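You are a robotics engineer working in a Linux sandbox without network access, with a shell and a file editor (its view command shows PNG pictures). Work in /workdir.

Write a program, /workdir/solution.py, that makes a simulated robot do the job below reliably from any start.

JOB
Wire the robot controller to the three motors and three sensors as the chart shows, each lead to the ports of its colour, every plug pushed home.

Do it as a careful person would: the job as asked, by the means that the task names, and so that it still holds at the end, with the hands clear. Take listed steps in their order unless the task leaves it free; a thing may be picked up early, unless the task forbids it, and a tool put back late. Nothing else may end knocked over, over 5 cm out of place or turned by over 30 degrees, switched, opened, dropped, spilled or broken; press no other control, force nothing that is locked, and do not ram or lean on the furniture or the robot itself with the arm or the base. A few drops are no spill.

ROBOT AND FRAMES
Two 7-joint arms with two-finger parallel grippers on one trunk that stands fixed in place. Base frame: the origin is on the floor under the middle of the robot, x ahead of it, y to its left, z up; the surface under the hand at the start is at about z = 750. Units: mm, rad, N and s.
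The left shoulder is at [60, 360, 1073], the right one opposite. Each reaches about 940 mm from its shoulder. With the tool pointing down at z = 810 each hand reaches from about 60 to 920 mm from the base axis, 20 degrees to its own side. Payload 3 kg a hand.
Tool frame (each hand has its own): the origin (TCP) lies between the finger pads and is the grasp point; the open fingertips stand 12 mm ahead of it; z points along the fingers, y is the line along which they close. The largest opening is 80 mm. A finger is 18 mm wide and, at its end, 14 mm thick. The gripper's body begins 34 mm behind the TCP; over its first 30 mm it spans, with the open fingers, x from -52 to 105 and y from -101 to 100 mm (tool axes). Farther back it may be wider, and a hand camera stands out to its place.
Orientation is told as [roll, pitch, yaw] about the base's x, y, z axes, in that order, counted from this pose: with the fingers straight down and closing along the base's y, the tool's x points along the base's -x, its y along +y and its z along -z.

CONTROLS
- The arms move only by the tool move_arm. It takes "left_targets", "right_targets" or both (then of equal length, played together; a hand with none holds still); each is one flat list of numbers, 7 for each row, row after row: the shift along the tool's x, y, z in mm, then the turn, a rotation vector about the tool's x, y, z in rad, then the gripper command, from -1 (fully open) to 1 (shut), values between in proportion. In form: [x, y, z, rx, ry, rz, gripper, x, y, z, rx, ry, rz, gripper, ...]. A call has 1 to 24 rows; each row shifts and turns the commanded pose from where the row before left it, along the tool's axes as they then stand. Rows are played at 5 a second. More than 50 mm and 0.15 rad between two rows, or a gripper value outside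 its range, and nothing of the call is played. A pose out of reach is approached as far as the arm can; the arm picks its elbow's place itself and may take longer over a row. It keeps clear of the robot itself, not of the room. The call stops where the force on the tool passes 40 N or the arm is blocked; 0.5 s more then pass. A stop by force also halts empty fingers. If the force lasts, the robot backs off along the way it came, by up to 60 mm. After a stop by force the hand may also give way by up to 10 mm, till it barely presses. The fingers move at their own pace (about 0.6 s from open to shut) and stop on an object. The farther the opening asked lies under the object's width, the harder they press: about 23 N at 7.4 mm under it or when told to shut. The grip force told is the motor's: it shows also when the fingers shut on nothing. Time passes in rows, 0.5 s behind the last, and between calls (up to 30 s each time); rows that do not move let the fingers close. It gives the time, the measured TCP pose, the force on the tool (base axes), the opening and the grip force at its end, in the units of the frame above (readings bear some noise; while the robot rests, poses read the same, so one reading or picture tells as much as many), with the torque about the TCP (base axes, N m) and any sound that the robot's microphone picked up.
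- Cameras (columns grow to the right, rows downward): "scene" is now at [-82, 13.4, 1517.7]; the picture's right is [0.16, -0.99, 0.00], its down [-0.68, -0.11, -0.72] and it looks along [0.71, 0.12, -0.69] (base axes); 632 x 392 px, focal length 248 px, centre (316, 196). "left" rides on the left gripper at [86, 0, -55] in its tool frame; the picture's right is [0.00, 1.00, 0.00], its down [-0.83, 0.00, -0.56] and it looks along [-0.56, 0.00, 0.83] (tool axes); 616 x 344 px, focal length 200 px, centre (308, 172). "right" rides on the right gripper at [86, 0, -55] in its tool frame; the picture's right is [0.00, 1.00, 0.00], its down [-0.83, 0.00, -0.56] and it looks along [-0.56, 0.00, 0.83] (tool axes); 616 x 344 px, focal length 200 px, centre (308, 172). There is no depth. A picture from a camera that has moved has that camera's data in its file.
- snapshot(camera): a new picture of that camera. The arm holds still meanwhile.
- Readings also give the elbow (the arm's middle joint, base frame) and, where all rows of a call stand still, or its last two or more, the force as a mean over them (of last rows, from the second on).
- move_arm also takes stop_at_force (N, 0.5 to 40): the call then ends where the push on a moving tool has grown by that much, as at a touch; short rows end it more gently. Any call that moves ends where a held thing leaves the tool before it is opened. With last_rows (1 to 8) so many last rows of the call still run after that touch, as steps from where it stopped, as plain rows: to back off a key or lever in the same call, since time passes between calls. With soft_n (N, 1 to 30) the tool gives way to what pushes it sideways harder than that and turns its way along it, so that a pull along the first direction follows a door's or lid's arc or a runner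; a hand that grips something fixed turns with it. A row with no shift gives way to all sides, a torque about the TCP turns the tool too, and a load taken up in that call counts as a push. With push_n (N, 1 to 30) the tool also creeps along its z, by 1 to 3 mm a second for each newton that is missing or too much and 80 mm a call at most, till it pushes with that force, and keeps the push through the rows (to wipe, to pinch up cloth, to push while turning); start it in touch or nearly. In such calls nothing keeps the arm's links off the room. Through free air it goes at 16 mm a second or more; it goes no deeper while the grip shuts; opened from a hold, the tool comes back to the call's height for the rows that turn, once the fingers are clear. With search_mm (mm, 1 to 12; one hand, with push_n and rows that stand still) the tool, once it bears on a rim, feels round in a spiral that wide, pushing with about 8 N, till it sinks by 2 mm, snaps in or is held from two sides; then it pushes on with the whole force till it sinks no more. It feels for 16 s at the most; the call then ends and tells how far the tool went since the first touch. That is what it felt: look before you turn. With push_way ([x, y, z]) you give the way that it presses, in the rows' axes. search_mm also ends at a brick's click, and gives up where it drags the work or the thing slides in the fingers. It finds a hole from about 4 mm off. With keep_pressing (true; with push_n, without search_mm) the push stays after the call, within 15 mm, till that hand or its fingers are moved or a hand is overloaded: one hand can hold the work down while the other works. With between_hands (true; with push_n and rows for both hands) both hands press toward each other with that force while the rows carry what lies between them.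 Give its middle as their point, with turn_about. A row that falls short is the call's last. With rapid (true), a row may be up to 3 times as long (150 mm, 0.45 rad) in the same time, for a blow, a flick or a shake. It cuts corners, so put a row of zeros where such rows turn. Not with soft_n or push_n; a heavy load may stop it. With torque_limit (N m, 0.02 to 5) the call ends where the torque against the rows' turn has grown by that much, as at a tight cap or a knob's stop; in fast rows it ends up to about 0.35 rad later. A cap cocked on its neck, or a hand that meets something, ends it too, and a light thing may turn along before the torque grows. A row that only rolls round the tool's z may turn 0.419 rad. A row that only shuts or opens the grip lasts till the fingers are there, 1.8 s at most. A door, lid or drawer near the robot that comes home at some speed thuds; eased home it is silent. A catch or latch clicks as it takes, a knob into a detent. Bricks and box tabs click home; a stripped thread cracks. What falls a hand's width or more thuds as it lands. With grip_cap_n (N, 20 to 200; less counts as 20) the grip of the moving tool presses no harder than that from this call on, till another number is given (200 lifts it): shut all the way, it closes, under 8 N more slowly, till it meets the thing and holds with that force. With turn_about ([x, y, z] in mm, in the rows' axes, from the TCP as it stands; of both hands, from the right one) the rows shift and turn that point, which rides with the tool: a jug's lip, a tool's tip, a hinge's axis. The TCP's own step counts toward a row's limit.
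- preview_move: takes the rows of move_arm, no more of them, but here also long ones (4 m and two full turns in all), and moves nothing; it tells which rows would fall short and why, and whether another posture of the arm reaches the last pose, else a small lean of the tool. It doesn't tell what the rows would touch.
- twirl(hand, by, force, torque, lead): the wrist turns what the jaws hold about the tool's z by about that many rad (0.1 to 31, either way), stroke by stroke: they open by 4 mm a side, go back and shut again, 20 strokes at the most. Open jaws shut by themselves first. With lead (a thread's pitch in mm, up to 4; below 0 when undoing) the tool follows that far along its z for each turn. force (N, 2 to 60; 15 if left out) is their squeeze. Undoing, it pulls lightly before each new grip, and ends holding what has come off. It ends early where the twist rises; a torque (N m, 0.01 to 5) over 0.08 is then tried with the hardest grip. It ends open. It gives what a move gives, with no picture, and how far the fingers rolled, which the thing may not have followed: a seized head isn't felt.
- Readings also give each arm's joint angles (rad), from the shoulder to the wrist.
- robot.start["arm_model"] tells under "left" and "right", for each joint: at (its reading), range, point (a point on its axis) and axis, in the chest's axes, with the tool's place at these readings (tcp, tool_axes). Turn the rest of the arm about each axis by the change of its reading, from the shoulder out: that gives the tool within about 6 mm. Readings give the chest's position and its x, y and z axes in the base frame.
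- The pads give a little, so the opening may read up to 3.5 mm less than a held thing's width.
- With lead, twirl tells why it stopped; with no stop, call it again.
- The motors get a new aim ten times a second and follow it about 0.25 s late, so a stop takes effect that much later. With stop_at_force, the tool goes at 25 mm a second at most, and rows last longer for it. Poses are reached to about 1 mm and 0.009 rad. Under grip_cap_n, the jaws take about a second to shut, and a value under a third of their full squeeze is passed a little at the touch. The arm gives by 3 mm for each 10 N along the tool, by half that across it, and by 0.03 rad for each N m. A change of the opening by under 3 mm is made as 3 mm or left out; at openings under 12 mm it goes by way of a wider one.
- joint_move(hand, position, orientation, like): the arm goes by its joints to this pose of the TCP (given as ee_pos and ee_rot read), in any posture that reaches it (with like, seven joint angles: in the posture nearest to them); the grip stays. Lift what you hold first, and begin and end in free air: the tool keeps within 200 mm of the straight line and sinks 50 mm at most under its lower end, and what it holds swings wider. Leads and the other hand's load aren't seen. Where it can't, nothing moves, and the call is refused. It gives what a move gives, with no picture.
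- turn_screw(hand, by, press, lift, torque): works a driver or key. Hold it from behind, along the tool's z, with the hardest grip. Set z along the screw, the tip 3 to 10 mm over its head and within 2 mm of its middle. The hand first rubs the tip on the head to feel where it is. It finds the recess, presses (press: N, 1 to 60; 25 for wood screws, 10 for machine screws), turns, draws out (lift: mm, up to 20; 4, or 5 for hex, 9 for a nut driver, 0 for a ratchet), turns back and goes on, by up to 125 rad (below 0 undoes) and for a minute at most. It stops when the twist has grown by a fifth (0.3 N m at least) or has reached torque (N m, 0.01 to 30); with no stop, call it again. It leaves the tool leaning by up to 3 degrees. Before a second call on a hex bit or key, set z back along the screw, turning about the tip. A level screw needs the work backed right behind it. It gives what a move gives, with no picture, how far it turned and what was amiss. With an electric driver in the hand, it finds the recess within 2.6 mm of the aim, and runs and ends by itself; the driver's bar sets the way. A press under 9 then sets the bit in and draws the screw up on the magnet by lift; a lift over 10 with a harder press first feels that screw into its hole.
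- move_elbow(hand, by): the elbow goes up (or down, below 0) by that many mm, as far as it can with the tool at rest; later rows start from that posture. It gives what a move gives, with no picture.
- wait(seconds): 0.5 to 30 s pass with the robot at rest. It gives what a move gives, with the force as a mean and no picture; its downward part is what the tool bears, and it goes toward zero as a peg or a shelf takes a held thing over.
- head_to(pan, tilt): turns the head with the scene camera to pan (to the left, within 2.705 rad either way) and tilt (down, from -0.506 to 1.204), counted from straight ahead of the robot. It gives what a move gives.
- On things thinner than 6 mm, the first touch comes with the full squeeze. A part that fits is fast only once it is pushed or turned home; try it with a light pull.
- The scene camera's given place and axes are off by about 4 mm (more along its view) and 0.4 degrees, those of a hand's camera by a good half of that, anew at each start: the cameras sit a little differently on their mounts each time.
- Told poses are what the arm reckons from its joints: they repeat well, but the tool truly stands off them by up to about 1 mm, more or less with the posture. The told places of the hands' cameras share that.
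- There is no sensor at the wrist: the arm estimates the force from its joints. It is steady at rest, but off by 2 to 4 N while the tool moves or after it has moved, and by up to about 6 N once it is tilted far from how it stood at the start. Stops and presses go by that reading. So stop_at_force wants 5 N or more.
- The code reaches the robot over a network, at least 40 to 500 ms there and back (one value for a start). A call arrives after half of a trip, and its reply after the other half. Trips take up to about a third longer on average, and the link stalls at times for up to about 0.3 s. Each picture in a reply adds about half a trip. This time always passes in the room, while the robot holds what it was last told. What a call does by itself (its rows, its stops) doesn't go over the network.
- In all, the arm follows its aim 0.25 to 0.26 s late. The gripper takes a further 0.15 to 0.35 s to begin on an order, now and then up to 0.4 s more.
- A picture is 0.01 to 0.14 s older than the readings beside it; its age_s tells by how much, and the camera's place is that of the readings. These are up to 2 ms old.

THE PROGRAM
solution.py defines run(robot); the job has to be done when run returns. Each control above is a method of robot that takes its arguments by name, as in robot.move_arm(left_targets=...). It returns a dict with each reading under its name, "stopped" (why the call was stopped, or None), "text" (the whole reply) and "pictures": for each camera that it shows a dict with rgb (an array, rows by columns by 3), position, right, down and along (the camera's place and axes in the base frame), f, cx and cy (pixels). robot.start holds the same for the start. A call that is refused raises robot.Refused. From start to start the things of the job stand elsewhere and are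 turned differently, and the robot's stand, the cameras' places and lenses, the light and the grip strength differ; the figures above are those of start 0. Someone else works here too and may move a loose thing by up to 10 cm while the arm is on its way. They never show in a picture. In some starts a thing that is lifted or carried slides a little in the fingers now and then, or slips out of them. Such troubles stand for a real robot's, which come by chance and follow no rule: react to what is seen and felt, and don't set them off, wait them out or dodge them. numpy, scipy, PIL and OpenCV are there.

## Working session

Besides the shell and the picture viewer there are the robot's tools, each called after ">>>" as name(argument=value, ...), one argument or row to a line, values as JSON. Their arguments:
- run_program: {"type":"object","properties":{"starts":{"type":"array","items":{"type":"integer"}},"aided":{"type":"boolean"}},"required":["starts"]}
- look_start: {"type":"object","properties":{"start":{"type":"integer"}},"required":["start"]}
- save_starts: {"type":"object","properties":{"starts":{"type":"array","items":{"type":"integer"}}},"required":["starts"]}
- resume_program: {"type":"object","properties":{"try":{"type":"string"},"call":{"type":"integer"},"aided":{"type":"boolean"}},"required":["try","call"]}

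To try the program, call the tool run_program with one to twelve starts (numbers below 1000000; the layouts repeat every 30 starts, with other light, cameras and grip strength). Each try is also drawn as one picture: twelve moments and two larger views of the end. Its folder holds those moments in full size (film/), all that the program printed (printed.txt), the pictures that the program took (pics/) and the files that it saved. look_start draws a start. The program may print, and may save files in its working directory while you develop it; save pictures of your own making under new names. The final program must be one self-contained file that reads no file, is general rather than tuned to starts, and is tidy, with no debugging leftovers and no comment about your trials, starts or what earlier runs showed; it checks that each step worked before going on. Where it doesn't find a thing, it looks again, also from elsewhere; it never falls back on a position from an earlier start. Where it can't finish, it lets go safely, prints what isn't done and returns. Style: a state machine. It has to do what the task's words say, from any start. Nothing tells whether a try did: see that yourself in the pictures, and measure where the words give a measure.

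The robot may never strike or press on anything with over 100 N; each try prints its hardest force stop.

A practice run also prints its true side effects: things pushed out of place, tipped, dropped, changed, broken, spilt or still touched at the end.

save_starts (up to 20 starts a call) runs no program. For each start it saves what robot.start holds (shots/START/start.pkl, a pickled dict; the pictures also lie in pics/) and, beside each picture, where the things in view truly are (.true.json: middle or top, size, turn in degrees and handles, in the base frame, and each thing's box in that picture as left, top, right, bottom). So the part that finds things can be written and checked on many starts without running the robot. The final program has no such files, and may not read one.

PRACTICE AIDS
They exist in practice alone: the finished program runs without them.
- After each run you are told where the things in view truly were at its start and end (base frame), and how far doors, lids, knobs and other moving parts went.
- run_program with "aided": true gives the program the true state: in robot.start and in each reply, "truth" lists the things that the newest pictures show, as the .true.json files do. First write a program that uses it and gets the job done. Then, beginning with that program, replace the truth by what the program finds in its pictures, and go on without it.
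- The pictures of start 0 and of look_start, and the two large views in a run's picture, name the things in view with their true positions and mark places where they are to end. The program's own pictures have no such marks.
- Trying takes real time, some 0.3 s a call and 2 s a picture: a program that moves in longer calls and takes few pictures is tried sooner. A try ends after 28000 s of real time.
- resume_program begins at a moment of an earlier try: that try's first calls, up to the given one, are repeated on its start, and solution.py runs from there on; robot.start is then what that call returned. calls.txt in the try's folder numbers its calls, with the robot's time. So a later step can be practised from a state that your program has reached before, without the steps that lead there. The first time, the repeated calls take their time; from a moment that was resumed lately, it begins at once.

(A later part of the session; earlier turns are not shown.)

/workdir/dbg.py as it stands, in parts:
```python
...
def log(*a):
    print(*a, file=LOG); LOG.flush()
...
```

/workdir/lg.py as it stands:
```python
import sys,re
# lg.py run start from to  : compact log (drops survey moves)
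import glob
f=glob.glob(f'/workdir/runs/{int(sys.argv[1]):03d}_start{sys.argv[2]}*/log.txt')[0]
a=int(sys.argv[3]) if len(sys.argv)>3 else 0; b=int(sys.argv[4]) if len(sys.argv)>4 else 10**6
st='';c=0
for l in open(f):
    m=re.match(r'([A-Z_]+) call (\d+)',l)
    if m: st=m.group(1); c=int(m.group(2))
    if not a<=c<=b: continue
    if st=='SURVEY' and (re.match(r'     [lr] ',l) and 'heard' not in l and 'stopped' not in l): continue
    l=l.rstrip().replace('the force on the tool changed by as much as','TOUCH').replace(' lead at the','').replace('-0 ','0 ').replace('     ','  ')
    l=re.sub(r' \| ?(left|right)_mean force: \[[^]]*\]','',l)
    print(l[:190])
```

View /workdir/v/a.png

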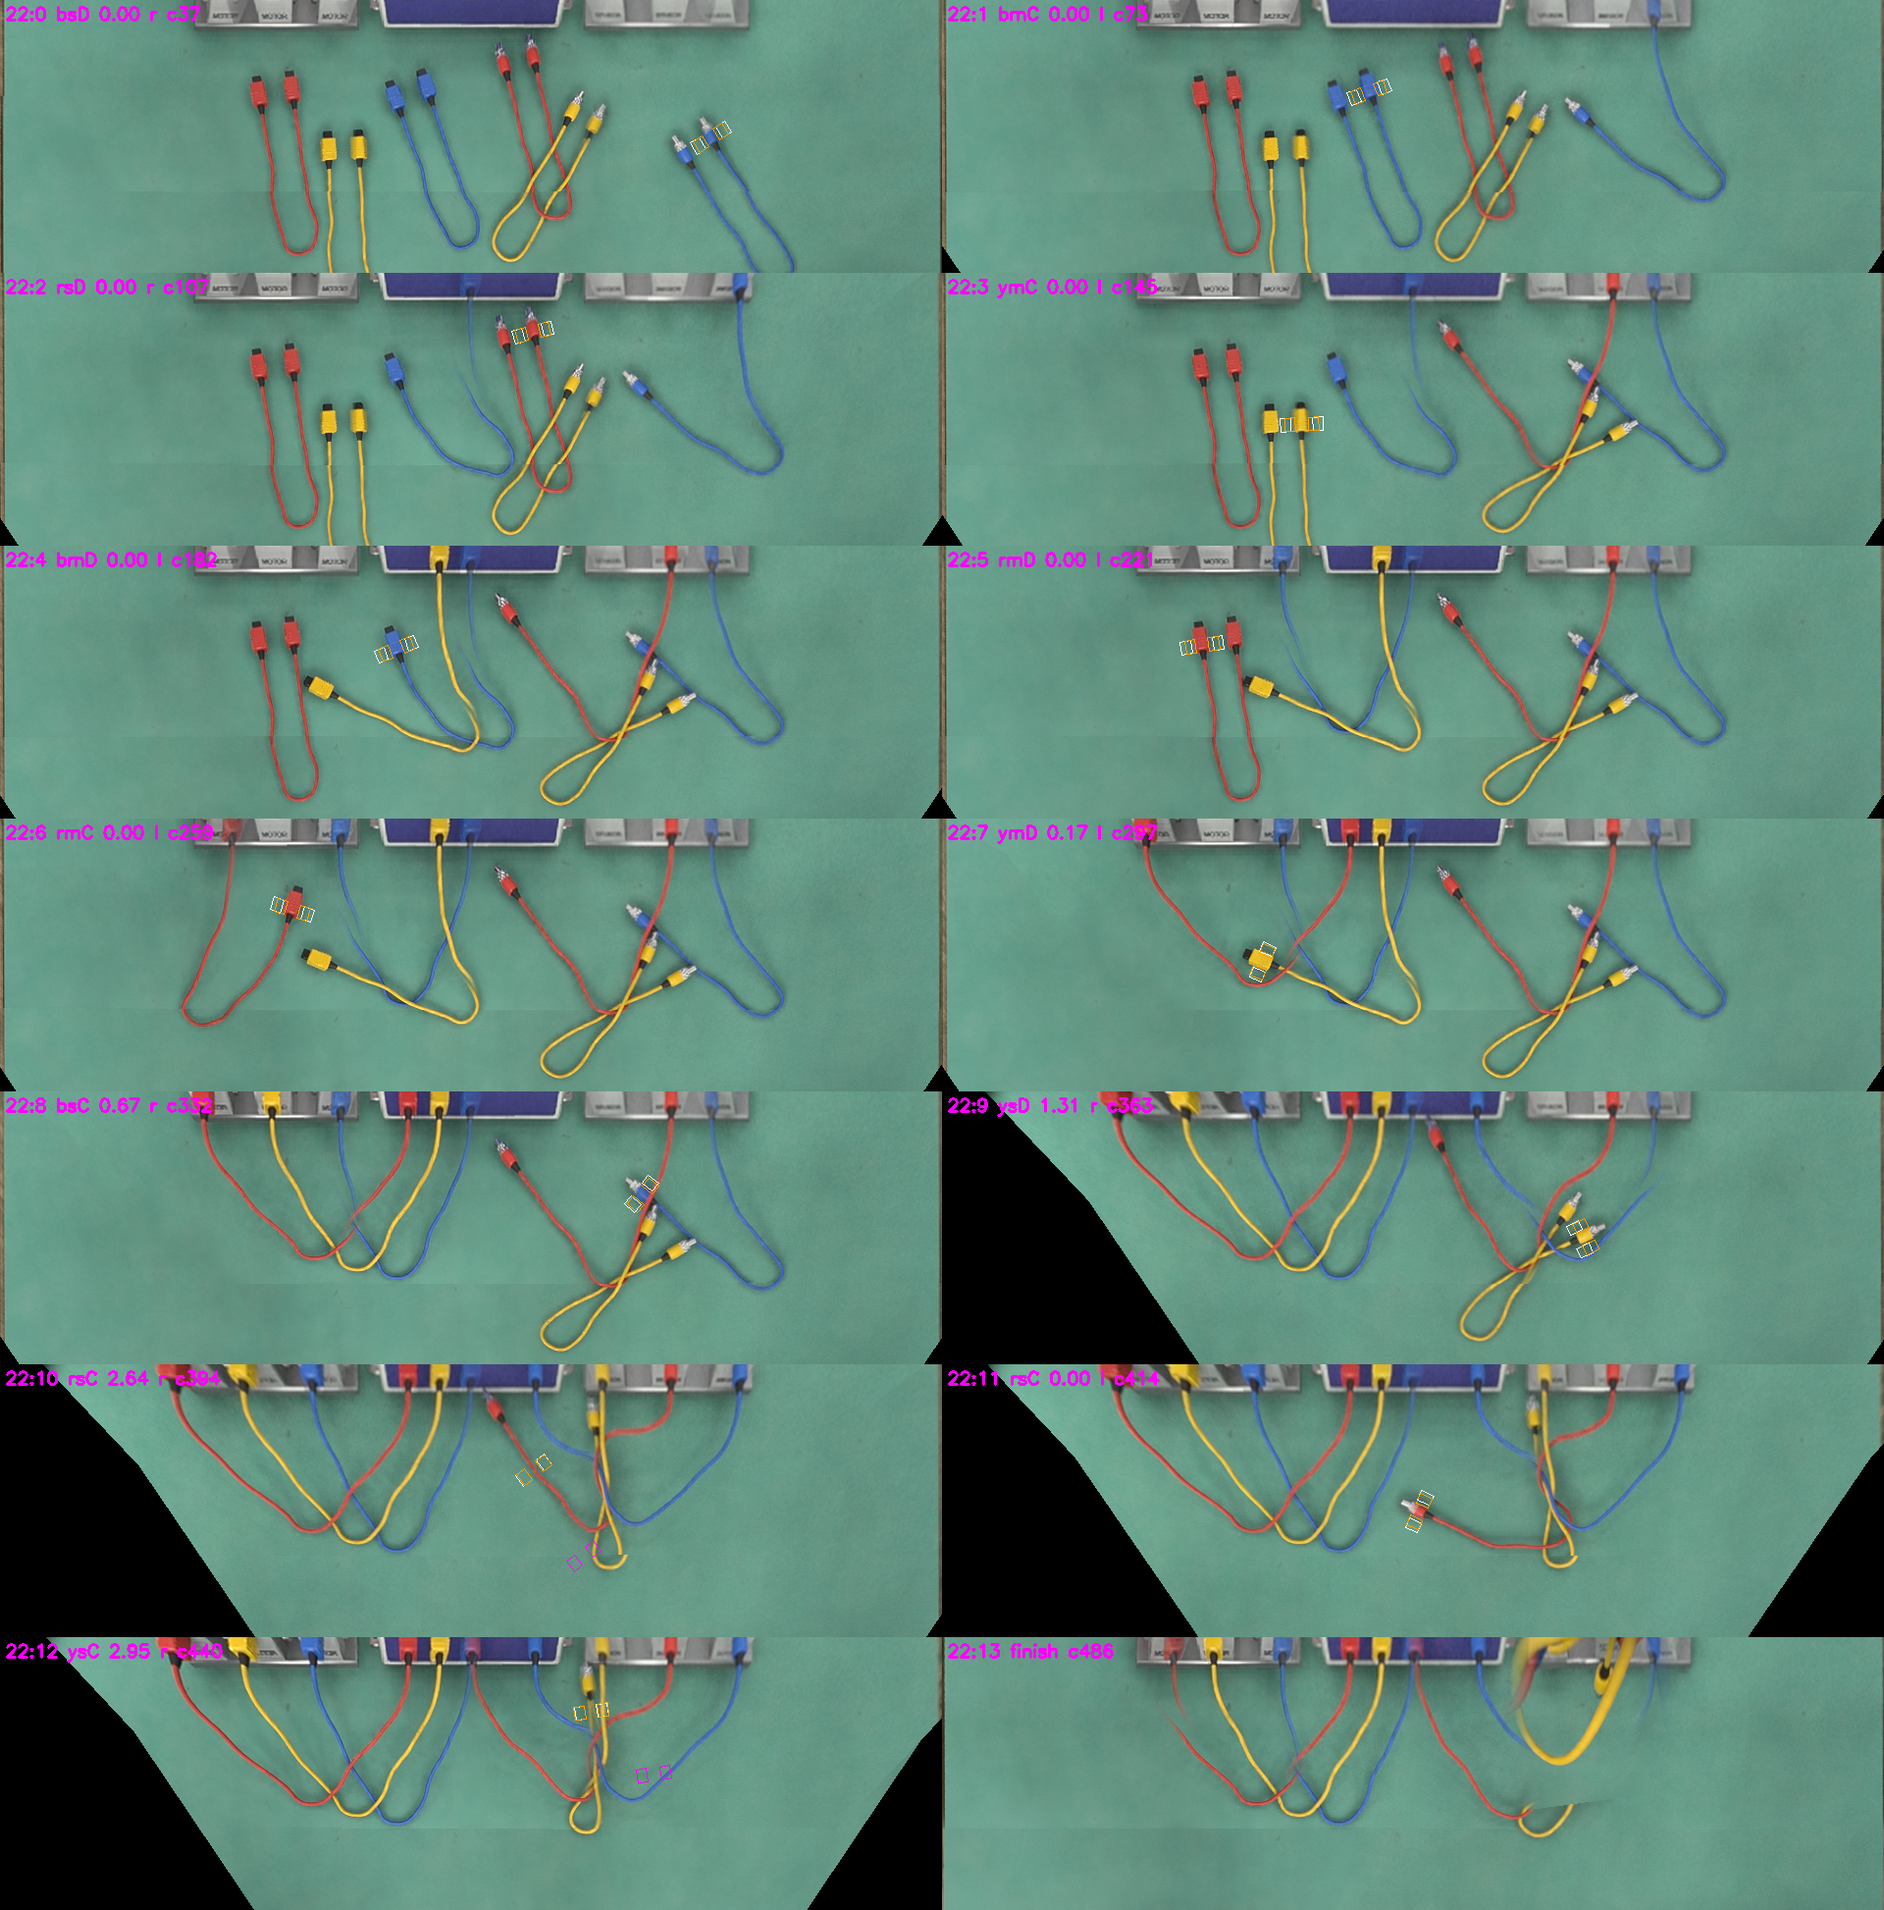

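```bash
cd /workdir && python lg.py 18 22 436 500; grep -n "pop" runs/018_start22/log.txt | cut -c1-220; cat pv.py
```

```text
CHOOSE call 440 t 901.5
   option 1.48 ysC 2.95 r (733.4,-107.1,765.3|r0 p-17 y8) open 16 back 36 land 36 ret 0 goal (648.6,-192.0,765.3|r0 p-17 y8)
APPROACH call 440 t 901.5 ysC 2.95 r (733.4,-107.1,765.3|r0 p-17 y8) open 16 back 36 land 36 ret 0 goal (648.6,-192.0,765.3|r0 p-17 y8)
  r 6r  -> (734.0,-106.4,819.3|r0 p-17 y8) F [-0.6  0.5 -1.1] w 37.1 t 907.8
  pic 161
  fit yellow sensor (770.2,-102.0,757.4|r0 p1 y9) score 0.49 moved [ 1.2 -0.3  0.3]
GRASP call 442 t 907.8
  r 1r  -> (734.0,-107.0,816.0|r0 p-17 y7) F [-0.7  0.1 -1.3] w 16.0 t 909.8
  r 6r 8 -> (735.3,-107.2,787.5|r0 p-17 y7) F [0.2 0.5 1. ] w 15.8 t 911.8
  r 12r 8 -> (734.4,-106.5,766.3|r0 p-17 y8) F [-1.6  2.1  3.8] w 15.7 t 915.1
  r 2r  -> (734.0,-106.8,765.5|r0 p-17 y7) F [-1.9  0.8  1.8] w 4.7 t 916.7
MOVE_ASIDE call 446 t 916.7
  r 30r 10 -> (678.0,-162.6,784.3|r0 p-17 y8) F [2.5 1.7 0.3] w 4.7 t 922.3  stopped in row 24 (right hand): TOUCH
  r 6r 8 -> (679.2,-162.2,766.8|r0 p-18 y8) F [5.6 1.2 2.5] w 4.7 t 924.3
LET_GO call 449 t 924.3
  r 2r  -> (680.8,-160.7,768.7|r0 p-18 y8) F [2.1 3.  1. ] w 22.1 t 926.9
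  r 4r  -> (678.2,-160.5,818.5|r0 p-17 y8) F [ 3.7  4.6 -3.8] w 22.1 t 928.5
SURVEY call 451 t 928.5
  r 5r  -> (680.0,-161.3,880.7|r3 p-14 y8) F [ 4.1  4.9 -7. ] w 76.0 t 930.6  stopped in row 5 (right hand): the force on the tool passed its limit at 47
  pic 162
  r 5r  -> (582.4,-102.4,926.1|r-1 p8 y-1) F [ 0.4 -0.4  0.2] w 79.9 t 934.4 heard: pop, pop
  pic 163
  pic 164
  pic 165
   filled 111111101001 short [-0.2, 0.2, -0.2, -0.5, -0.2, -0.3, -1.4, -0.5, 0.1] pics [162, 163, 164, 165]
   plug rs (704.9,-245.3,758.3|r0 p-7 y-30) 0.26
  pic 166
  pic 167
  pic 168
  pic 169
  pic 170
  pic 171
  pic 172
  pic 173
  pic 174
  pic 175
  pic 176
  pic 177
  pic 178
   filled 111111101001 short [-0.3, 0.5, -0.1, -0.9, 0.1, -0.1, -0.9, -0.1, 0.2] pics [162, 163, 164, 165, 166, 167, 168, 169, 170, 171, 172, 173, 174, 175, 176, 177, 178]
CHOOSE call 486 t 980.0
FINISH call 486 t 980.0
  l 8r  -> (451.4,480.7,1029.1|r0 p0 y0) F [ 0.6 -0.7 -1.4] w 79.6 t 991.5
0:bsD+ 1:bmC+ 2:rsD+ 3:ymC+ 4:bmD+ 5:rmD+ 6:rmC+ 7:ymD+ 8:bsC~+ 9:ysD~+ 10:MV:rsC> 11:rsC+ 12:MV:ysC> (pop, pop) fin
784:     r 5r  -> (582.4,-102.4,926.1|r-1 p8 y-1) F [ 0.4 -0.4  0.2] w 79.9 t 934.4 heard: pop, pop  
823:0:bsD+ 1:bmC+ 2:rsD+ 3:ymC+ 4:bmD+ 5:rmD+ 6:rmC+ 7:ymD+ 8:bsC~+ 9:ysD~+ 10:MV:rsC> 11:rsC+ 12:MV:ysC> (pop, pop) fin
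import sys
from dev import *
# pv.py run:start:n,n,n ... [-s scale] [-c cols]
a=sys.argv[1:]; sc=1.25; cols=2
if '-s' in a: i=a.index('-s'); sc=float(a[i+1]); del a[i:i+2]
if '-c' in a: i=a.index('-c'); cols=int(a[i+1]); del a[i:i+2]
ims=[];lab=[]
for x in a:
    r,s,ns=x.split(':')
    for n in ns.split(','):
        n=int(n)
        if n<0: n+=len(glob.glob(rundir(r,s)+'/p[0-9]*.pkl'))
        ims.append(pic(r,s,n).raw[::-1,::-1]); lab.append(f'{s}:{n}')
mont(ims,cols,'v/a.png',sc,lab)
```

```bash
cd /workdir && python pv.py 18:22:159,160,161,162,163,164,165,166 -s 1.5
```

```text
(no output)
```

View /workdir/v/a.png

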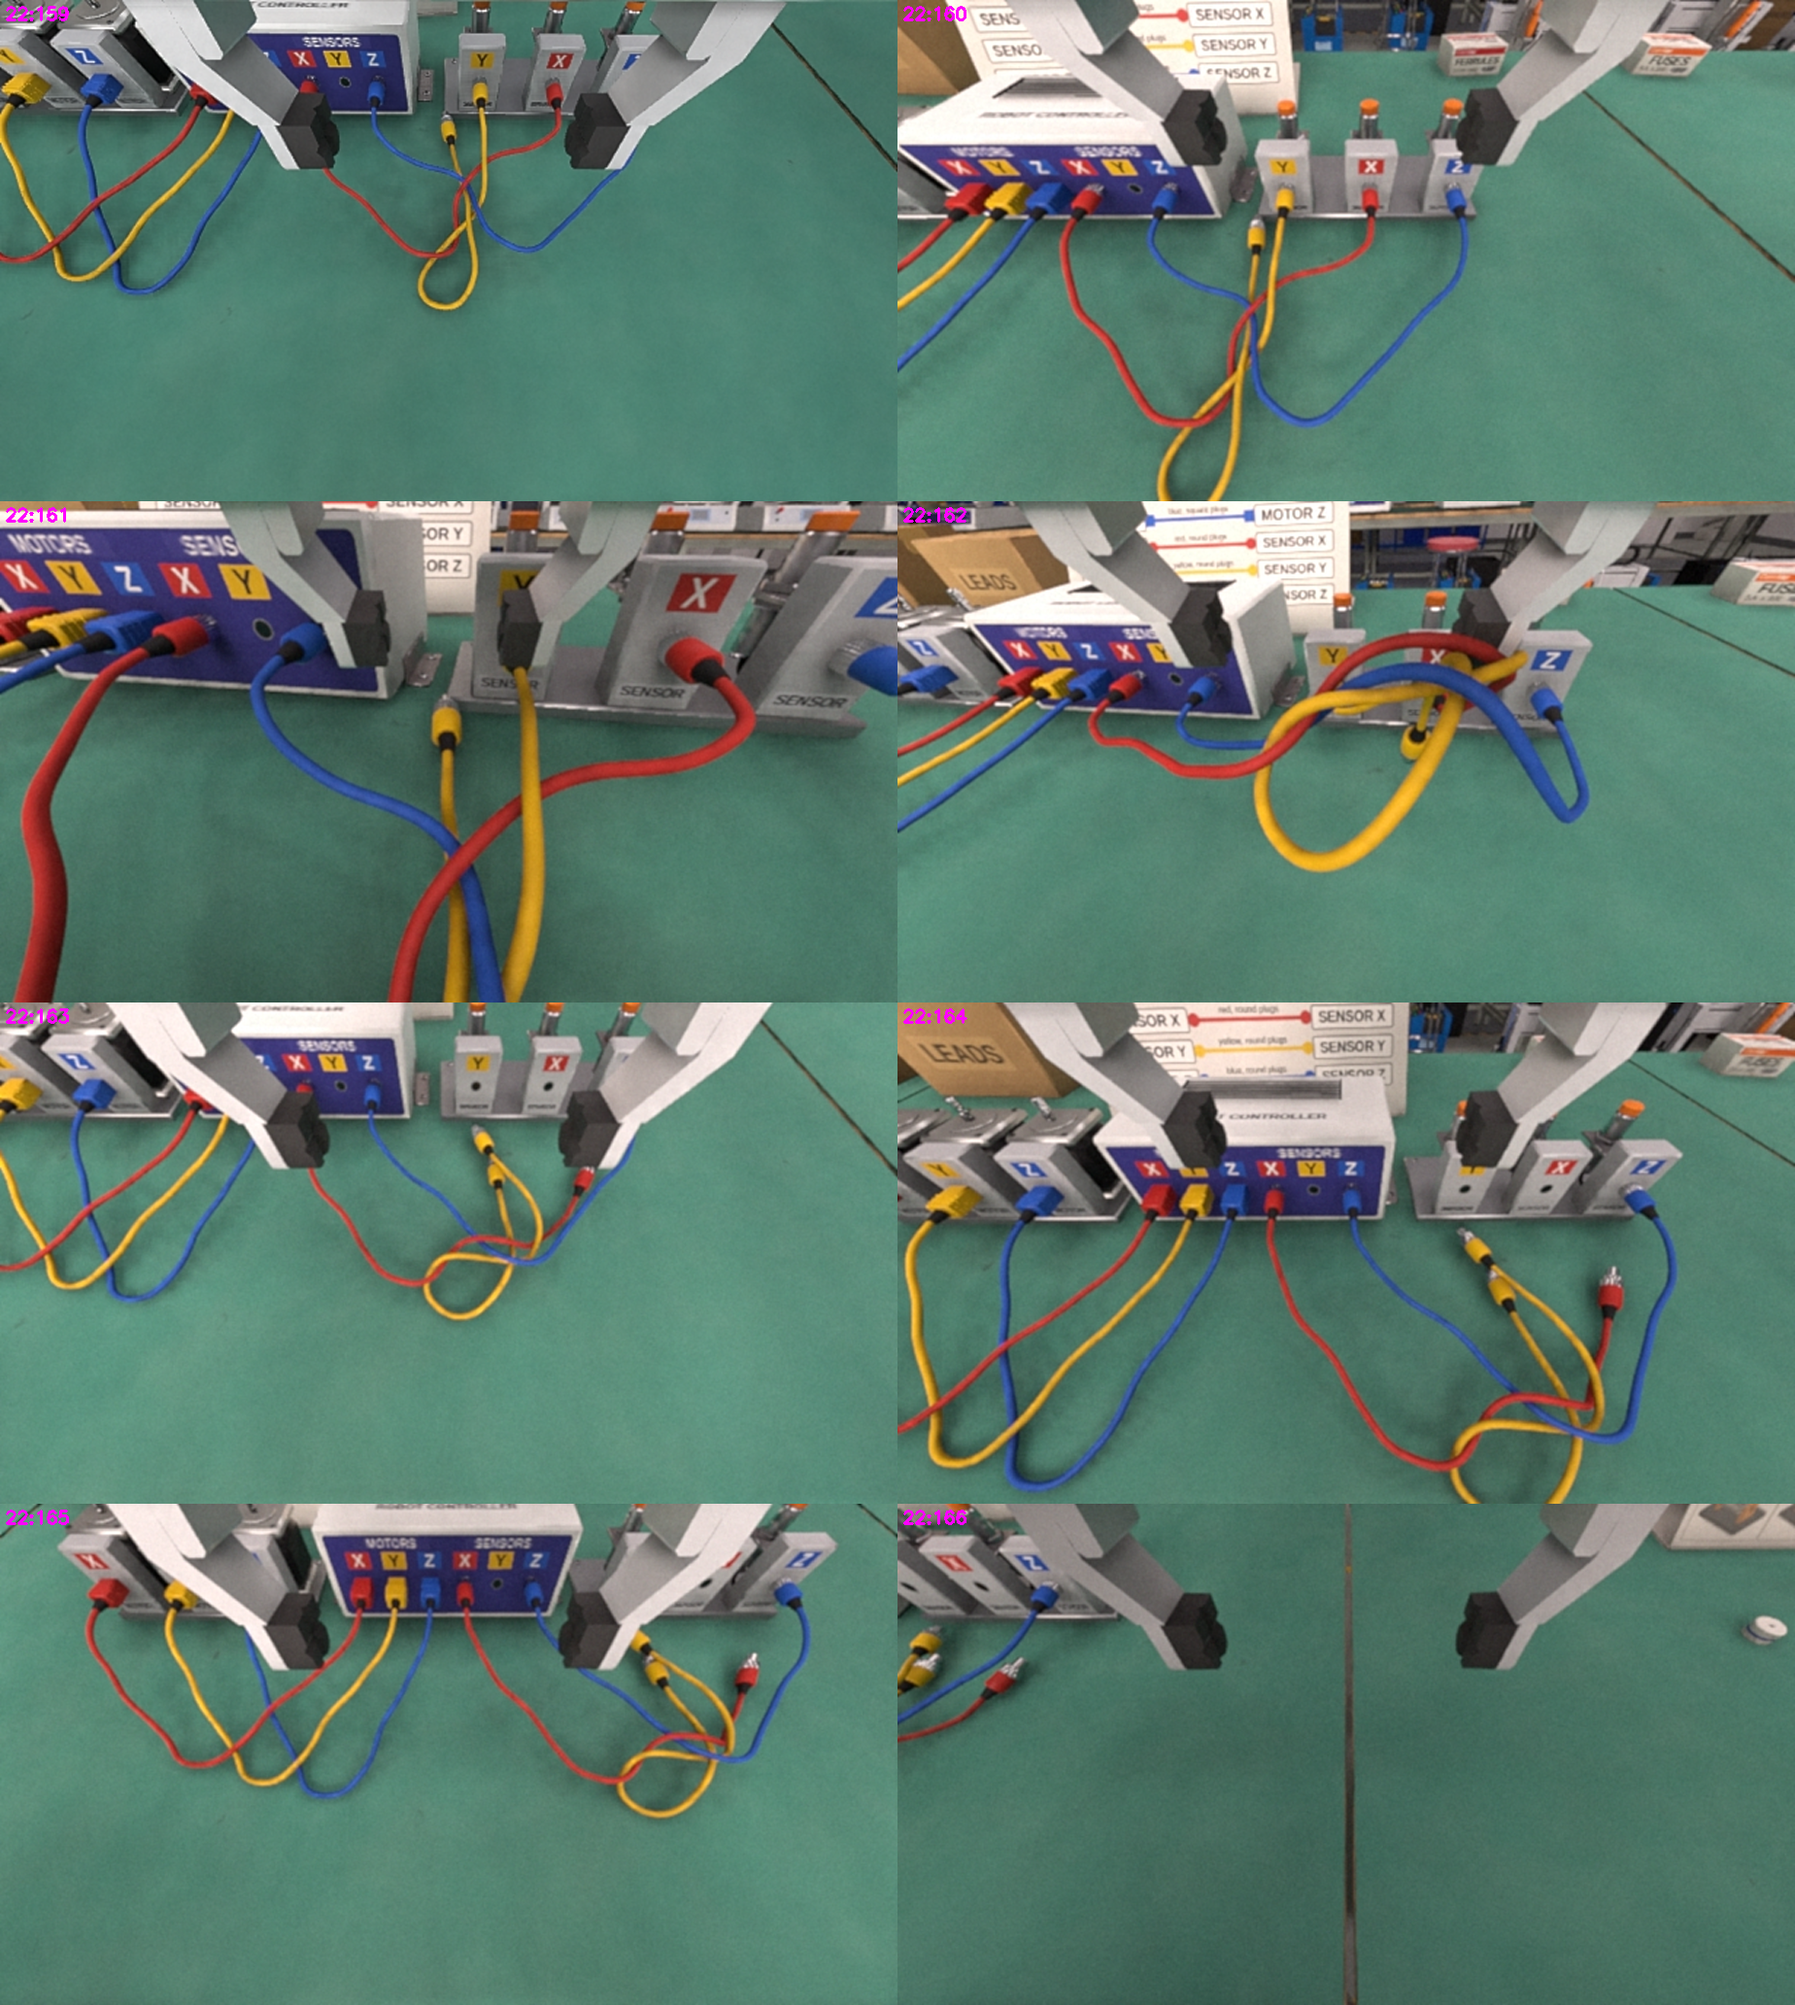

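```bash
cd /workdir && grep -n -B6 -A12 "heard: pop" runs/018_start28/log.txt | cut -c1-200 | sed -n 1,60p
```

```text
83-     r 3r 10 -> (756.8,-77.0,803.5|r0 p-18 y-0) F [ 0.1  2.3 -0.3] w 17.2 t 86.3   
84-     pic 19
85-     fit blue motor (762.2,-76.4,795.6|r0 p0 y-0) score 0.77 moved [-0.3  0.1 -0. ]
86-     sight nose [-4.6 -0.1  0.4] deg [ 0.2  0.1 -0. ] port [792.9 -77.  794.8] held (6.0,0.1,-8.2|r0 p0 y0)
87-     r 25r 20 -> (774.1,-76.7,803.2|r-0 p-18 y-0) F [-21.3  -1.8   4.5] w 17.2 t 93.5   
88-     r 7r 30 -> (774.2,-76.6,803.1|r-0 p-18 y-0) F [-4.7  1.7  1.7] w 17.2 t 95.7  stopped in row 7 (right hand): the force on the tool passed its limit at 42 
89:     r 6r  -> (753.9,-77.5,801.8|r0 p-18 y-0) F [ 1.2 -0.2 -0.3] w 17.2 t 97.7 heard: pop  
90-     pic 20
91-     fit blue motor (760.2,-76.5,794.3|r-0 p-1 y-0) score 0.81 moved [-0.   0.   0.1]
92-     sight nose [-6.1 -0.2 -0.7] deg [-0.1 -0.6  0.1] port [791.4 -77.2 794.7] held (5.9,0.1,-8.0|r-0 p-1 y0)
93-     r 1r 10 -> (756.4,-77.0,804.8|r0 p-17 y-0) F [ 1.2  0.4 -0.2] w 17.2 t 99.2   
94-     pic 21
95-     fit blue motor (761.4,-76.1,796.7|r0 p1 y0) score 0.77 moved [-0.3 -0.  -0.2]
96-     sight nose [-5.3  0.4  1.2] deg [0.2 0.8 0.2] port [792.7 -77.2 794.9] held (5.6,0.1,-8.2|r-0 p0 y0)
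97-     r 25r 20 -> (774.2,-76.7,803.3|r-0 p-17 y-1) F [-20.6  -1.9   2.9] w 17.2 t 106.4   
98-     r 8r 30 -> (774.2,-76.8,803.1|r0 p-18 y-0) F [-7.  -0.6  3.4] w 17.2 t 108.8  stopped in row 8 (right hand): the force on the tool passed its limit at 43 
99:     r 6r  -> (754.1,-77.2,803.7|r0 p-18 y-0) F [-0.4  1.   0.4] w 17.2 t 110.9 heard: pop  
100-     pic 22
101-     fit blue motor (759.3,-76.4,796.1|r-0 p0 y-0) score 0.78 moved [-0.  -0.   0.2]
102-     sight nose [-7.5  0.3  0.8] deg [-0.1  0.3  0.1] port [792.7 -77.5 794.7] held (5.6,0.1,-8.1|r-0 p0 y0)
103-     r 2r 10 -> (758.0,-76.9,801.2|r-0 p-18 y-0) F [1.4 0.2 1.1] w 17.2 t 112.6   
104-     pic 23
105-     fit blue motor (763.9,-76.2,793.7|r-0 p-1 y-0) score 0.79 moved [ 0.4  0.1 -0.1]
106-     sight nose [-2.6  0.1 -1.4] deg [-0.4 -0.5  0.1] port [792.1 -77.  794.8] held (6.0,0.2,-8.1|r-0 p-0 y0)
107-     r 23r 20 -> (774.3,-76.7,803.0|r1 p-18 y-1) F [-15.6  -1.5   6.1] w 17.2 t 118.5 heard: snap  
108-RELEASE call 62 t 118.5 
109-     r 1r  -> (774.2,-76.7,802.9|r1 p-18 y-1) F [-5.2  0.5  3.6] w 17.2 t 119.6   
110-     r 1r  -> (774.2,-76.8,802.9|r1 p-18 y-1) F [-1.3  2.6  2.6] w 17.2 t 120.6   
111-     r 2r  -> (774.2,-76.8,802.9|r1 p-18 y-1) F [1.6 1.2 0.4] w 20.2 t 122.8   
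--
232-     r 4r 10 -> (757.4,-111.5,802.9|r-0 p-18 y-0) F [-1.6  0.5  0.2] w 13.8 t 268.1   
233-     pic 53
234-     fit red sensor (760.2,-110.7,795.8|r0 p0 y-0) score 0.60 moved [-0.3  0.  -0. ]
235-     sight nose [-5.8 -0.4  0.3] deg [ 0.   0.2 -0.1] port [ 791.8 -111.3  794.9] held (3.1,-0.0,-7.5|r0 p0 y-0)
236-     r 26r 20 -> (775.4,-110.9,803.0|r-0 p-18 y-0) F [-25.6  -3.2   7.4] w 13.8 t 275.6   
237-     r 8r 30 -> (775.5,-110.9,802.9|r-0 p-17 y-0) F [-6.6  0.   3.2] w 13.8 t 277.8  stopped in row 7 (right hand): the force on the tool passed its limit at 42 
238:     r 6r  -> (756.2,-110.6,801.8|r-0 p-18 y0) F [-1.2 -1.1  1.3] w 13.8 t 279.8 heard: pop  
239-     pic 54
240-     fit red sensor (759.5,-109.7,794.6|r-0 p-0 y-0) score 0.64 moved [ 0.1 -0.   0. ]
241-     sight nose [-6.7  0.4 -0.3] deg [-0.1 -0.3  0.1] port [ 791.6 -111.2  794.7] held (3.2,-0.1,-7.5|r0 p-0 y-0)
242-     r 1r 10 -> (758.5,-110.9,802.7|r-0 p-18 y0) F [-0.3 -0.3  0.7] w 13.8 t 281.3   
243-     pic 55
244-     fit red sensor (760.9,-110.4,795.4|r-0 p0 y-0) score 0.64 moved [-0.4  0.   0. ]
245-     sight nose [-5.3  0.1  0.3] deg [-0.2  0.1  0.1] port [ 792.2 -111.1  794.9] held (2.9,-0.0,-7.4|r0 p0 y-0)
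246-     r 1r 10 -> (760.0,-111.2,804.4|r0 p-18 y-1) F [-1.8 -1.2  1.1] w 13.8 t 282.9   
247-     pic 56
248-     fit red sensor (762.9,-110.4,796.9|r0 p-1 y-0) score 0.62 moved [ 0.4  0.  -0. ]
249-     sight nose [-3.2 -0.   2. ] deg [ 0.1 -0.6 -0.1] port [ 791.9 -111.4  795.1] held (3.2,-0.0,-7.5|r-0 p-1 y0)
250-     r 23r 20 -> (775.8,-110.9,803.1|r-0 p-17 y-0) F [-19.6  -1.    3. ] w 13.8 t 288.9 heard: snap  
--
1233-     r 36r 10 -> (494.9,-74.7,780.5|r0 p-3 y-22) F [6.1 1.  4.7] w 3.0 t 1549.9  stopped in row 12 (right hand): the force on the tool changed by as much as 
1234-     r 6r 8 -> (495.6,-75.2,764.0|r0 p-3 y-22) F [7.  0.  4.2] w 3.0 t 1551.9   
1235-LET_GO call 788 t 1551.9 
1236-     r 2r  -> (497.8,-75.5,765.1|r0 p-3 y-22) F [ 1.7 -0.1  2.4] w 23.2 t 1554.8   
1237-     r 4r  -> (493.8,-74.7,817.6|r0 p-3 y-22) F [ 2.7 -2.   1.2] w 23.2 t 1556.4   
1238-SURVEY call 790 t 1556.4 
1239:     r 10r  -> (578.8,-411.0,925.7|r0 p8 y0) F [0.1 0.8 1.3] w 79.8 t 1560.0 heard: pop, thud  
1240-     pic 289
1241-     r 4r  -> (667.2,-335.3,924.9|r-0 p-4 y0) F [1.2 0.4 2.4] w 79.8 t 1562.9   
1242-     pic 290
```

```bash
cd /workdir && for s in 5 17 18 24; do echo == $s; grep -m1 -B5 -A8 "heard: pop" runs/018_start$s/log.txt | cut -c1-200; done
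```

```text
== 5
     pic 39
     fit red sensor (761.9,89.5,795.0|r0 p-0 y0) score 0.59 moved [ 0.1 -0.  -0. ]
     sight nose [-4.8  0.7  0.2] deg [ 0.  -0.4 -0.2] port [792.5  89.4 794.7] held (5.8,-0.1,-7.2|r0 p-0 y0)
     l 25r 20 -> (775.6,89.0,802.2|r-0 p-18 y0) F [-17.    0.7   3. ] w 13.9 t 180.3   
     l 6r 30 -> (775.9,89.0,802.0|r-1 p-17 y0) F [-33.5   3.2   7.7] w 13.9 t 182.1   
     l 6r  -> (763.5,91.1,801.5|r-1 p-18 y1) F [ 0.2 -1.   0.9] w 13.9 t 183.8 heard: pop  
     pic 40
     fit red sensor (768.8,91.0,794.6|r-0 p-1 y0) score 0.60 moved [0.2 0.  0. ]
     sight nose [ 2.   2.  -0.1] deg [-0.3 -0.9  0.2] port [793.   89.3 794.7] held (6.0,-0.0,-7.1|r0 p-1 y0)
     l 2r 10 -> (757.8,89.2,803.1|r-0 p-17 y1) F [ 1.2 -0.7 -1.4] w 13.9 t 185.0   
     pic 41
     fit red sensor (762.2,89.0,796.5|r0 p0 y1) score 0.56 moved [-0.8  0.   0.2]
     sight nose [-4.2 -0.   1.3] deg [0.2 0.1 0.2] port [792.6  89.5 794.6] held (5.2,-0.0,-7.0|r0 p-1 y0)
     l 24r 20 -> (775.7,89.3,802.0|r-0 p-17 y0) F [-14.8   2.4   1.2] w 13.9 t 190.5 heard: snap  
== 17
     pic 140
     fit red sensor (711.2,36.8,795.0|r0 p0 y-0) score 0.69 moved [-0.1  0.   0. ]
     sight nose [-5.  -0.3  0.3] deg [0.2 0.1 0.2] port [741.5  37.6 794.2] held (4.0,0.1,-8.1|r-0 p0 y0)
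     l 25r 20 -> (724.9,37.8,802.9|r0 p-18 y-0) F [-19.8   4.2   4.9] w 13.9 t 682.2   
     l 7r 30 -> (725.0,37.8,802.7|r0 p-18 y-1) F [-5.   1.   3.2] w 13.9 t 684.2  stopped in row 7 (left hand): the force on the tool passed its limit at 41  
     l 6r  -> (705.2,36.6,801.4|r0 p-18 y-1) F [-0.8 -0.3  1.2] w 13.9 t 686.0 heard: pop  
     pic 141
     fit red sensor (709.7,36.0,793.6|r0 p-0 y-0) score 0.70 moved [ 0.6  0.  -0.1]
     sight nose [-6.6 -0.9 -1. ] deg [ 0.1 -0.1  0.1] port [741.9  37.6 794.2] held (4.6,0.1,-8.2|r-0 p-0 y0)
     l 1r 10 -> (707.6,38.3,803.6|r0 p-18 y-1) F [-0.9 -1.7  0.2] w 13.9 t 686.9   
     pic 142
     fit red sensor (712.1,37.4,795.7|r0 p-0 y-0) score 0.69 moved [ 0.  0. -0.]
     sight nose [-4.2  0.5  1.2] deg [ 0.2 -0.1  0.1] port [741.9  37.9 794.1] held (4.7,0.1,-8.2|r-0 p-0 y0)
     l 24r 20 -> (725.1,38.0,802.8|r0 p-17 y-1) F [-15.3   1.5   1.6] w 13.7 t 692.4 heard: snap  
== 18
     pic 169
     fit red motor (761.2,140.6,794.8|r-0 p0 y0) score 0.87 moved [-0.3 -0.   0.1]
     sight nose [-5.  -0.4  0.4] deg [-0.4  0.1  0.1] port [792.6 141.1 794.8] held (11.3,0.0,-8.7|r-0 p-0 y-0)
     l 25r 20 -> (770.3,140.8,802.9|r-0 p-17 y0) F [-15.6   3.1   2.4] w 17.1 t 856.3   
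     l 6r 30 -> (770.4,140.6,802.9|r0 p-17 y0) F [-28.6   5.2   3.4] w 17.1 t 858.2   
     l 6r  -> (756.9,141.3,805.5|r0 p-18 y0) F [-0.6  1.1  0.5] w 17.1 t 860.0 heard: pop  
     pic 170
     fit red motor (768.7,141.3,796.2|r0 p0 y-0) score 0.86 moved [ 0.6  0.  -0.2]
     sight nose [2.5 0.5 2. ] deg [0.  0.2 0. ] port [791.8 140.8 794.4] held (11.9,0.0,-8.9|r-0 p-0 y-0)
     l 2r 10 -> (750.4,140.8,804.3|r0 p-18 y0) F [0.7 1.2 0.5] w 17.1 t 861.4   
     pic 171
     fit red motor (762.4,141.1,795.5|r0 p0 y-0) score 0.84 moved [ 0.4  0.  -0.2]
     sight nose [-3.5  0.   1. ] deg [0.1 0.4 0. ] port [791.6 140.8 793.9] held (12.3,0.0,-9.1|r0 p0 y-0)
     l 23r 20 -> (769.0,140.6,803.6|r-0 p-18 y0) F [-10.7   1.6  -0.4] w 17.1 t 866.9 heard: snap  
== 24
     pic 47
     fit red sensor (663.7,-10.7,794.3|r0 p-0 y-0) score 0.67 moved [ 0. -0. -0.]
     sight nose [-4.8  0.3 -0.2] deg [ 0.1 -0.2 -0.2] port [694.1 -11.3 794.5] held (3.8,-0.1,-8.1|r0 p0 y0)
     r 25r 20 -> (676.3,-11.2,802.7|r-1 p-18 y0) F [-19.1  -4.8   5.6] w 13.9 t 250.6   
     r 8r 30 -> (679.1,-11.3,802.3|r-1 p-17 y0) F [-32.3  -8.5   6.5] w 14.0 t 253.1   
     r 6r  -> (668.3,-11.4,801.2|r-0 p-20 y0) F [ 2.8  1.6 -6.6] w 13.9 t 255.1 heard: pop  
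     pic 48
     fit red sensor (669.5,-10.9,793.7|r0 p-2 y0) score 0.68 moved [-2.8  0.   0.6]
     sight nose [1.6 0.2 0.2] deg [ 0.3 -2.1  0.1] port [693.3 -11.5 794.4] held (1.0,-0.0,-7.5|r0 p-0 y0)
     r 2r 10 -> (663.6,-11.1,805.4|r0 p-18 y0) F [ 3.   1.7 -1.4] w 13.9 t 256.9   
     pic 49
     fit red sensor (664.5,-10.7,797.4|r0 p-0 y0) score 0.62 moved [ 0.2 -0.  -0.1]
     sight nose [-4.3  0.4  3.2] deg [ 0.4 -0.2 -0. ] port [694.6 -11.5 794.6] held (1.2,-0.0,-7.6|r0 p-0 y0)
     r 1r 10 -> (663.6,-11.0,802.9|r-1 p-17 y0) F [ 2.5  1.8 -1.1] w 13.9 t 258.6   
```

```bash
cd /workdir && cat > st1.py <<'E'
import re,glob,sys
import numpy as np
rows=[]
for f in sorted(glob.glob(f'runs/{sys.argv[1]}_start*/log.txt')):
    st=None; s=f.split('start')[1].split('/')[0]; last=None; prev=None
    for l in open(f):
        m=re.match(r'([A-Z_]+) call (\d+)',l)
        if m: st=m.group(1); call=m.group(2)
        if st=='APPROACH' and m: who=l.split()[5]
        if st=='INSERT':
            m=re.search(r'sight nose \[\s*(\S+)\s+(\S+)\s+(\S+?)\s*\]',l)
            if m: nose=[float(x) for x in m.groups()]; x0=prev
        m=re.match(r'     [lr] (\d+)r (\d*) -> \(([-\d.]+),.*F \[\s*(\S+)',l)
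        if m:
            prev=float(m.group(3))
            if st=='INSERT' and m.group(2) in('20','30'):
                rows.append((s,call,who,m.group(2),nose[0]+prev-x0,float(m.group(4)),'snap' in l,'stopped' in l,nose[1],nose[2]))
R=[r for r in rows if r[6]]
d=np.array([r[4] for r in R]); print('snap',len(R),'depth',np.percentile(d,[0,5,25,50,75,95,100]).round(1),'F',np.percentile([r[5] for r in R],[0,5,50,95,100]), 'at30',sum(r[3]=='30' for r in R))
for r in rows:
    if not r[6] or r[3]=='30': print(*[round(x,1) if isinstance(x,float) else x for x in r])
E
python st1.py 018; grep -h -A8 "^PRESS" runs/018_start*/log.txt | grep -c snap; python lg.py 18 18 400 470 | head -70
```

```text
snap 152 depth [ 7.4  8.4  9.3 10.  11.  13.  15.3] F [-28.9    -7.895  -1.8     0.645   5.2  ] at30 2
12 233 ymD 20 1.0 -3.0 False True -0.2 -0.2
17 369 rsC 20 12.9 -19.8 False False -0.3 0.3
17 369 rsC 30 13.0 -5.0 False True -0.3 0.3
17 1698 ymD 20 -0.6 -0.8 False True 0.4 -0.2
18 448 rmC 20 14.4 -15.6 False False -0.4 0.4
18 448 rmC 30 14.5 -28.6 False False -0.4 0.4
2 466 rsC 20 10.3 3.5 False True -0.1 0.4
2 466 rsC 30 11.7 -24.4 True False -0.1 0.4
22 267 rmC 20 7.1 -2.7 False True -0.0 -0.0
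22 267 rmC 30 11.7 -28.9 True False -0.0 -0.0
24 118 rsC 20 11.6 -19.1 False False 0.3 -0.2
24 118 rsC 30 14.4 -32.3 False False 0.3 -0.2
28 44 bmC 20 12.7 -21.3 False False -0.1 0.4
28 44 bmC 30 12.8 -4.7 False True -0.1 0.4
28 44 bmC 20 12.5 -20.6 False False 0.4 1.2
28 44 bmC 30 12.5 -7.0 False True 0.4 1.2
28 137 rsC 20 12.2 -25.6 False False -0.4 0.3
28 137 rsC 30 12.3 -6.6 False True -0.4 0.3
28 346 ymD 20 0.6 -1.2 False True -0.5 -0.3
5 95 rsC 20 14.4 -17.0 False False 0.7 0.2
5 95 rsC 30 14.7 -33.5 False False 0.7 0.2
0
CHOOSE call 407 t 757.3
   option 0.08 rmD 0.72 l (597.6,350.3,765.4|r0 p-18 y-4) open 30.0 back 3 land -30 ret 0
   option 0.70 rmC 0.73 l (585.2,328.7,765.4|r0 p-18 y1) open 16 back 3 land 54 ret 0
APPROACH call 407 t 757.3 rmD 0.72 l (597.6,350.3,765.4|r0 p-18 y-4) open 30.0 back 3 land -30 ret 0
  l 10r  -> (599.6,349.9,818.8|r-1 p-18 y-5) F [-1.5  0.7 -0.1] w 39.9 t 764.1
  pic 156
  fit red motor (600.3,349.5,757.3|r0 p1 y-4) score 0.73 moved [-0.2 -0.6  0.4]
GRASP call 409 t 764.1
  l 3r  -> (630.0,346.7,814.3|r0 p-3 y-4) F [-1.   1.1 -0.4] w 30.1 t 765.8
  l 6r 8 -> (630.9,347.8,785.1|r0 p-3 y-4) F [-0.7  1.1 -0.4] w 30.1 t 767.6
  l 11r 8 -> (629.7,347.3,764.0|r0 p-3 y-5) F [-1.4  1.2  0.1] w 30.1 t 770.5
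  l 2r  -> (629.7,347.5,764.2|r0 p-3 y-5) F [-1.4  1.3  0.2] w 30.1 t 771.5
  l 13r 10 -> (597.1,350.4,764.9|r0 p-18 y-4) F [0.5 0.2 0.7] w 30.1 t 775.5
  pic 157
  fit red motor (600.9,349.5,756.9|r0 p0 y-4) score 0.95 moved [ 0.6  0.1 -0.1]
  l 1r 10 -> (598.1,348.6,765.1|r0 p-18 y-4) F [-1.  -0.2  0.3] w 30.1 t 776.7
  l 2r  -> (597.2,349.3,764.8|r0 p-18 y-4) F [-0.6  0.5  1. ] w 17.1 t 778.1
CARRY call 417 t 778.1
  l 19r 14 -> (746.7,396.3,803.0|r0 p-18 y-0) F [-0.7 -0.3  0.4] w 17.1 t 789.7
INSERT call 418 t 789.7
  pic 158
  fit red motor (751.2,396.2,794.9|r0 p0 y-0) score 0.88 moved [ 1.1 -0.  -0.8]
  sight nose [-18.9   0.4   1.2] deg [-0.4 -0.1 -0.2] port [795.8 395.7 793.7] held (4.7,-0.1,-8.1|r-1 p0 y-0)
  l 4r 10 -> (761.0,396.3,801.5|r1 p-18 y0) F [-1.   0.2 -1.1] w 17.1 t 791.4
  pic 159
  fit red motor (765.5,396.1,793.6|r0 p0 y0) score 0.90 moved [0. 0. 0.]
  sight nose [-4.5  0.6 -0.1] deg [-0.2 -0.1  0.3] port [795.7 395.9 793.5] held (4.7,-0.0,-8.1|r-1 p0 y-0)
  l 24r 20 -> (775.4,395.9,802.0|r1 p-18 y-0) F [-2.4 -1.1 -0.5] w 17.1 t 796.5 heard: snap stopped in row 21 (left hand): TOUCH
RELEASE call 422 t 796.5
  l 2r  -> (775.4,395.9,802.0|r1 p-18 y-0) F [-1.7 -0.9 -0.3] w 20.3 t 797.5
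  l 9r  -> (755.3,395.2,863.1|r1 p-18 y0) F [-1.9  0.4 -1.2] w 20.3 t 800.7
SURVEY call 424 t 800.7
  pic 160
  pic 161
  pic 162
  pic 163
  pic 164
  pic 165
   filled 111011111111 short [-0.3, 0.0, -1.1, 0.1, -0.5, -0.8, -1.0, -0.9, -0.7, -1.2, -1.7] pics [160, 161, 162, 163, 164, 165]
   plug rm (646.8,268.2,757.0|r3 p0 y-56) 0.80
CHOOSE call 436 t 811.0
   option 0.00 rmC 0.64 l (641.8,275.7,765.4|r0 p-18 y-56) open 23.0 back 9 land 24 ret 44
APPROACH call 436 t 811.0 rmC 0.64 l (641.8,275.7,765.4|r0 p-18 y-56) open 23.0 back 9 land 24 ret 44
  l 12r  -> (642.1,274.6,820.9|r0 p-18 y-56) F [-0.8  0.6  0.8] w 39.9 t 817.0
  pic 166
  fit red motor (646.3,268.1,757.2|r1 p1 y-57) score 0.83 moved [-0.2 -0.5  0.2]
GRASP call 438 t 817.0
  l 3r  -> (633.3,288.6,812.1|r0 p-3 y-56) F [-0.8  0.7 -1.3] w 23.1 t 819.3
  l 6r 8 -> (632.3,287.9,786.3|r0 p-3 y-56) F [ 0.   1.2 -0.6] w 23.1 t 821.1
  l 12r 8 -> (633.3,287.8,763.1|r0 p-3 y-56) F [-1.  1.  0.] w 23.1 t 824.2
  l 2r  -> (633.1,288.3,763.2|r0 p-3 y-56) F [-1.2  0.5 -1. ] w 25.9 t 825.7
  l 8r 10 -> (640.7,275.3,766.2|r0 p-18 y-57) F [-0.7  0.9  0.9] w 25.9 t 828.0
  pic 167
  fit red motor (646.8,266.8,756.5|r0 p0 y-56) score 0.96 moved [ 1.4 -0.3 -0.4]
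  l 1r 10 -> (642.2,275.1,764.8|r0 p-18 y-56) F [-0.5  0.4 -0.3] w 25.9 t 829.1
  l 2r  -> (642.2,275.1,764.9|r0 p-18 y-56) F [-0.6  0.5  0. ] w 17.1 t 830.6
CARRY call 446 t 830.6
  l 25r 14 -> (739.9,140.4,802.1|r0 p-18 y-0) F [-1.2  0.9  0.4] w 17.1 t 847.9
INSERT call 448 t 847.9
  pic 168
  fit red motor (751.1,140.5,792.7|r0 p-1 y-0) score 0.80 moved [ 2.1  0.1 -1.3]
  sight nose [-15.   -0.5  -1.1] deg [ 0.2 -0.7 -0.4] port [792.  140.7 794.8] held (11.5,0.0,-8.8|r0 p0 y-0)
  l 3r 10 -> (750.9,140.6,804.2|r-1 p-17 y1) F [0.3 1.5 0.2] w 17.1 t 849.8
  pic 169
  fit red motor (761.2,140.6,794.8|r0 p0 y0) score 0.87 moved [-0.3 -0.   0.1]
  sight nose [-5.  -0.4  0.4] deg [-0.4  0.1  0.1] port [792.6 141.1 794.8] held (11.3,0.0,-8.7|r0 p0 y-0)
  l 25r 20 -> (770.3,140.8,802.9|r0 p-17 y0) F [-15.6   3.1   2.4] w 17.1 t 856.3
  l 6r 30 -> (770.4,140.6,802.9|r0 p-17 y0) F [-28.6   5.2   3.4] w 17.1 t 858.2
  l 6r  -> (756.9,141.3,805.5|r0 p-18 y0) F [-0.6  1.1  0.5] w 17.1 t 860.0 heard: pop
  pic 170
```

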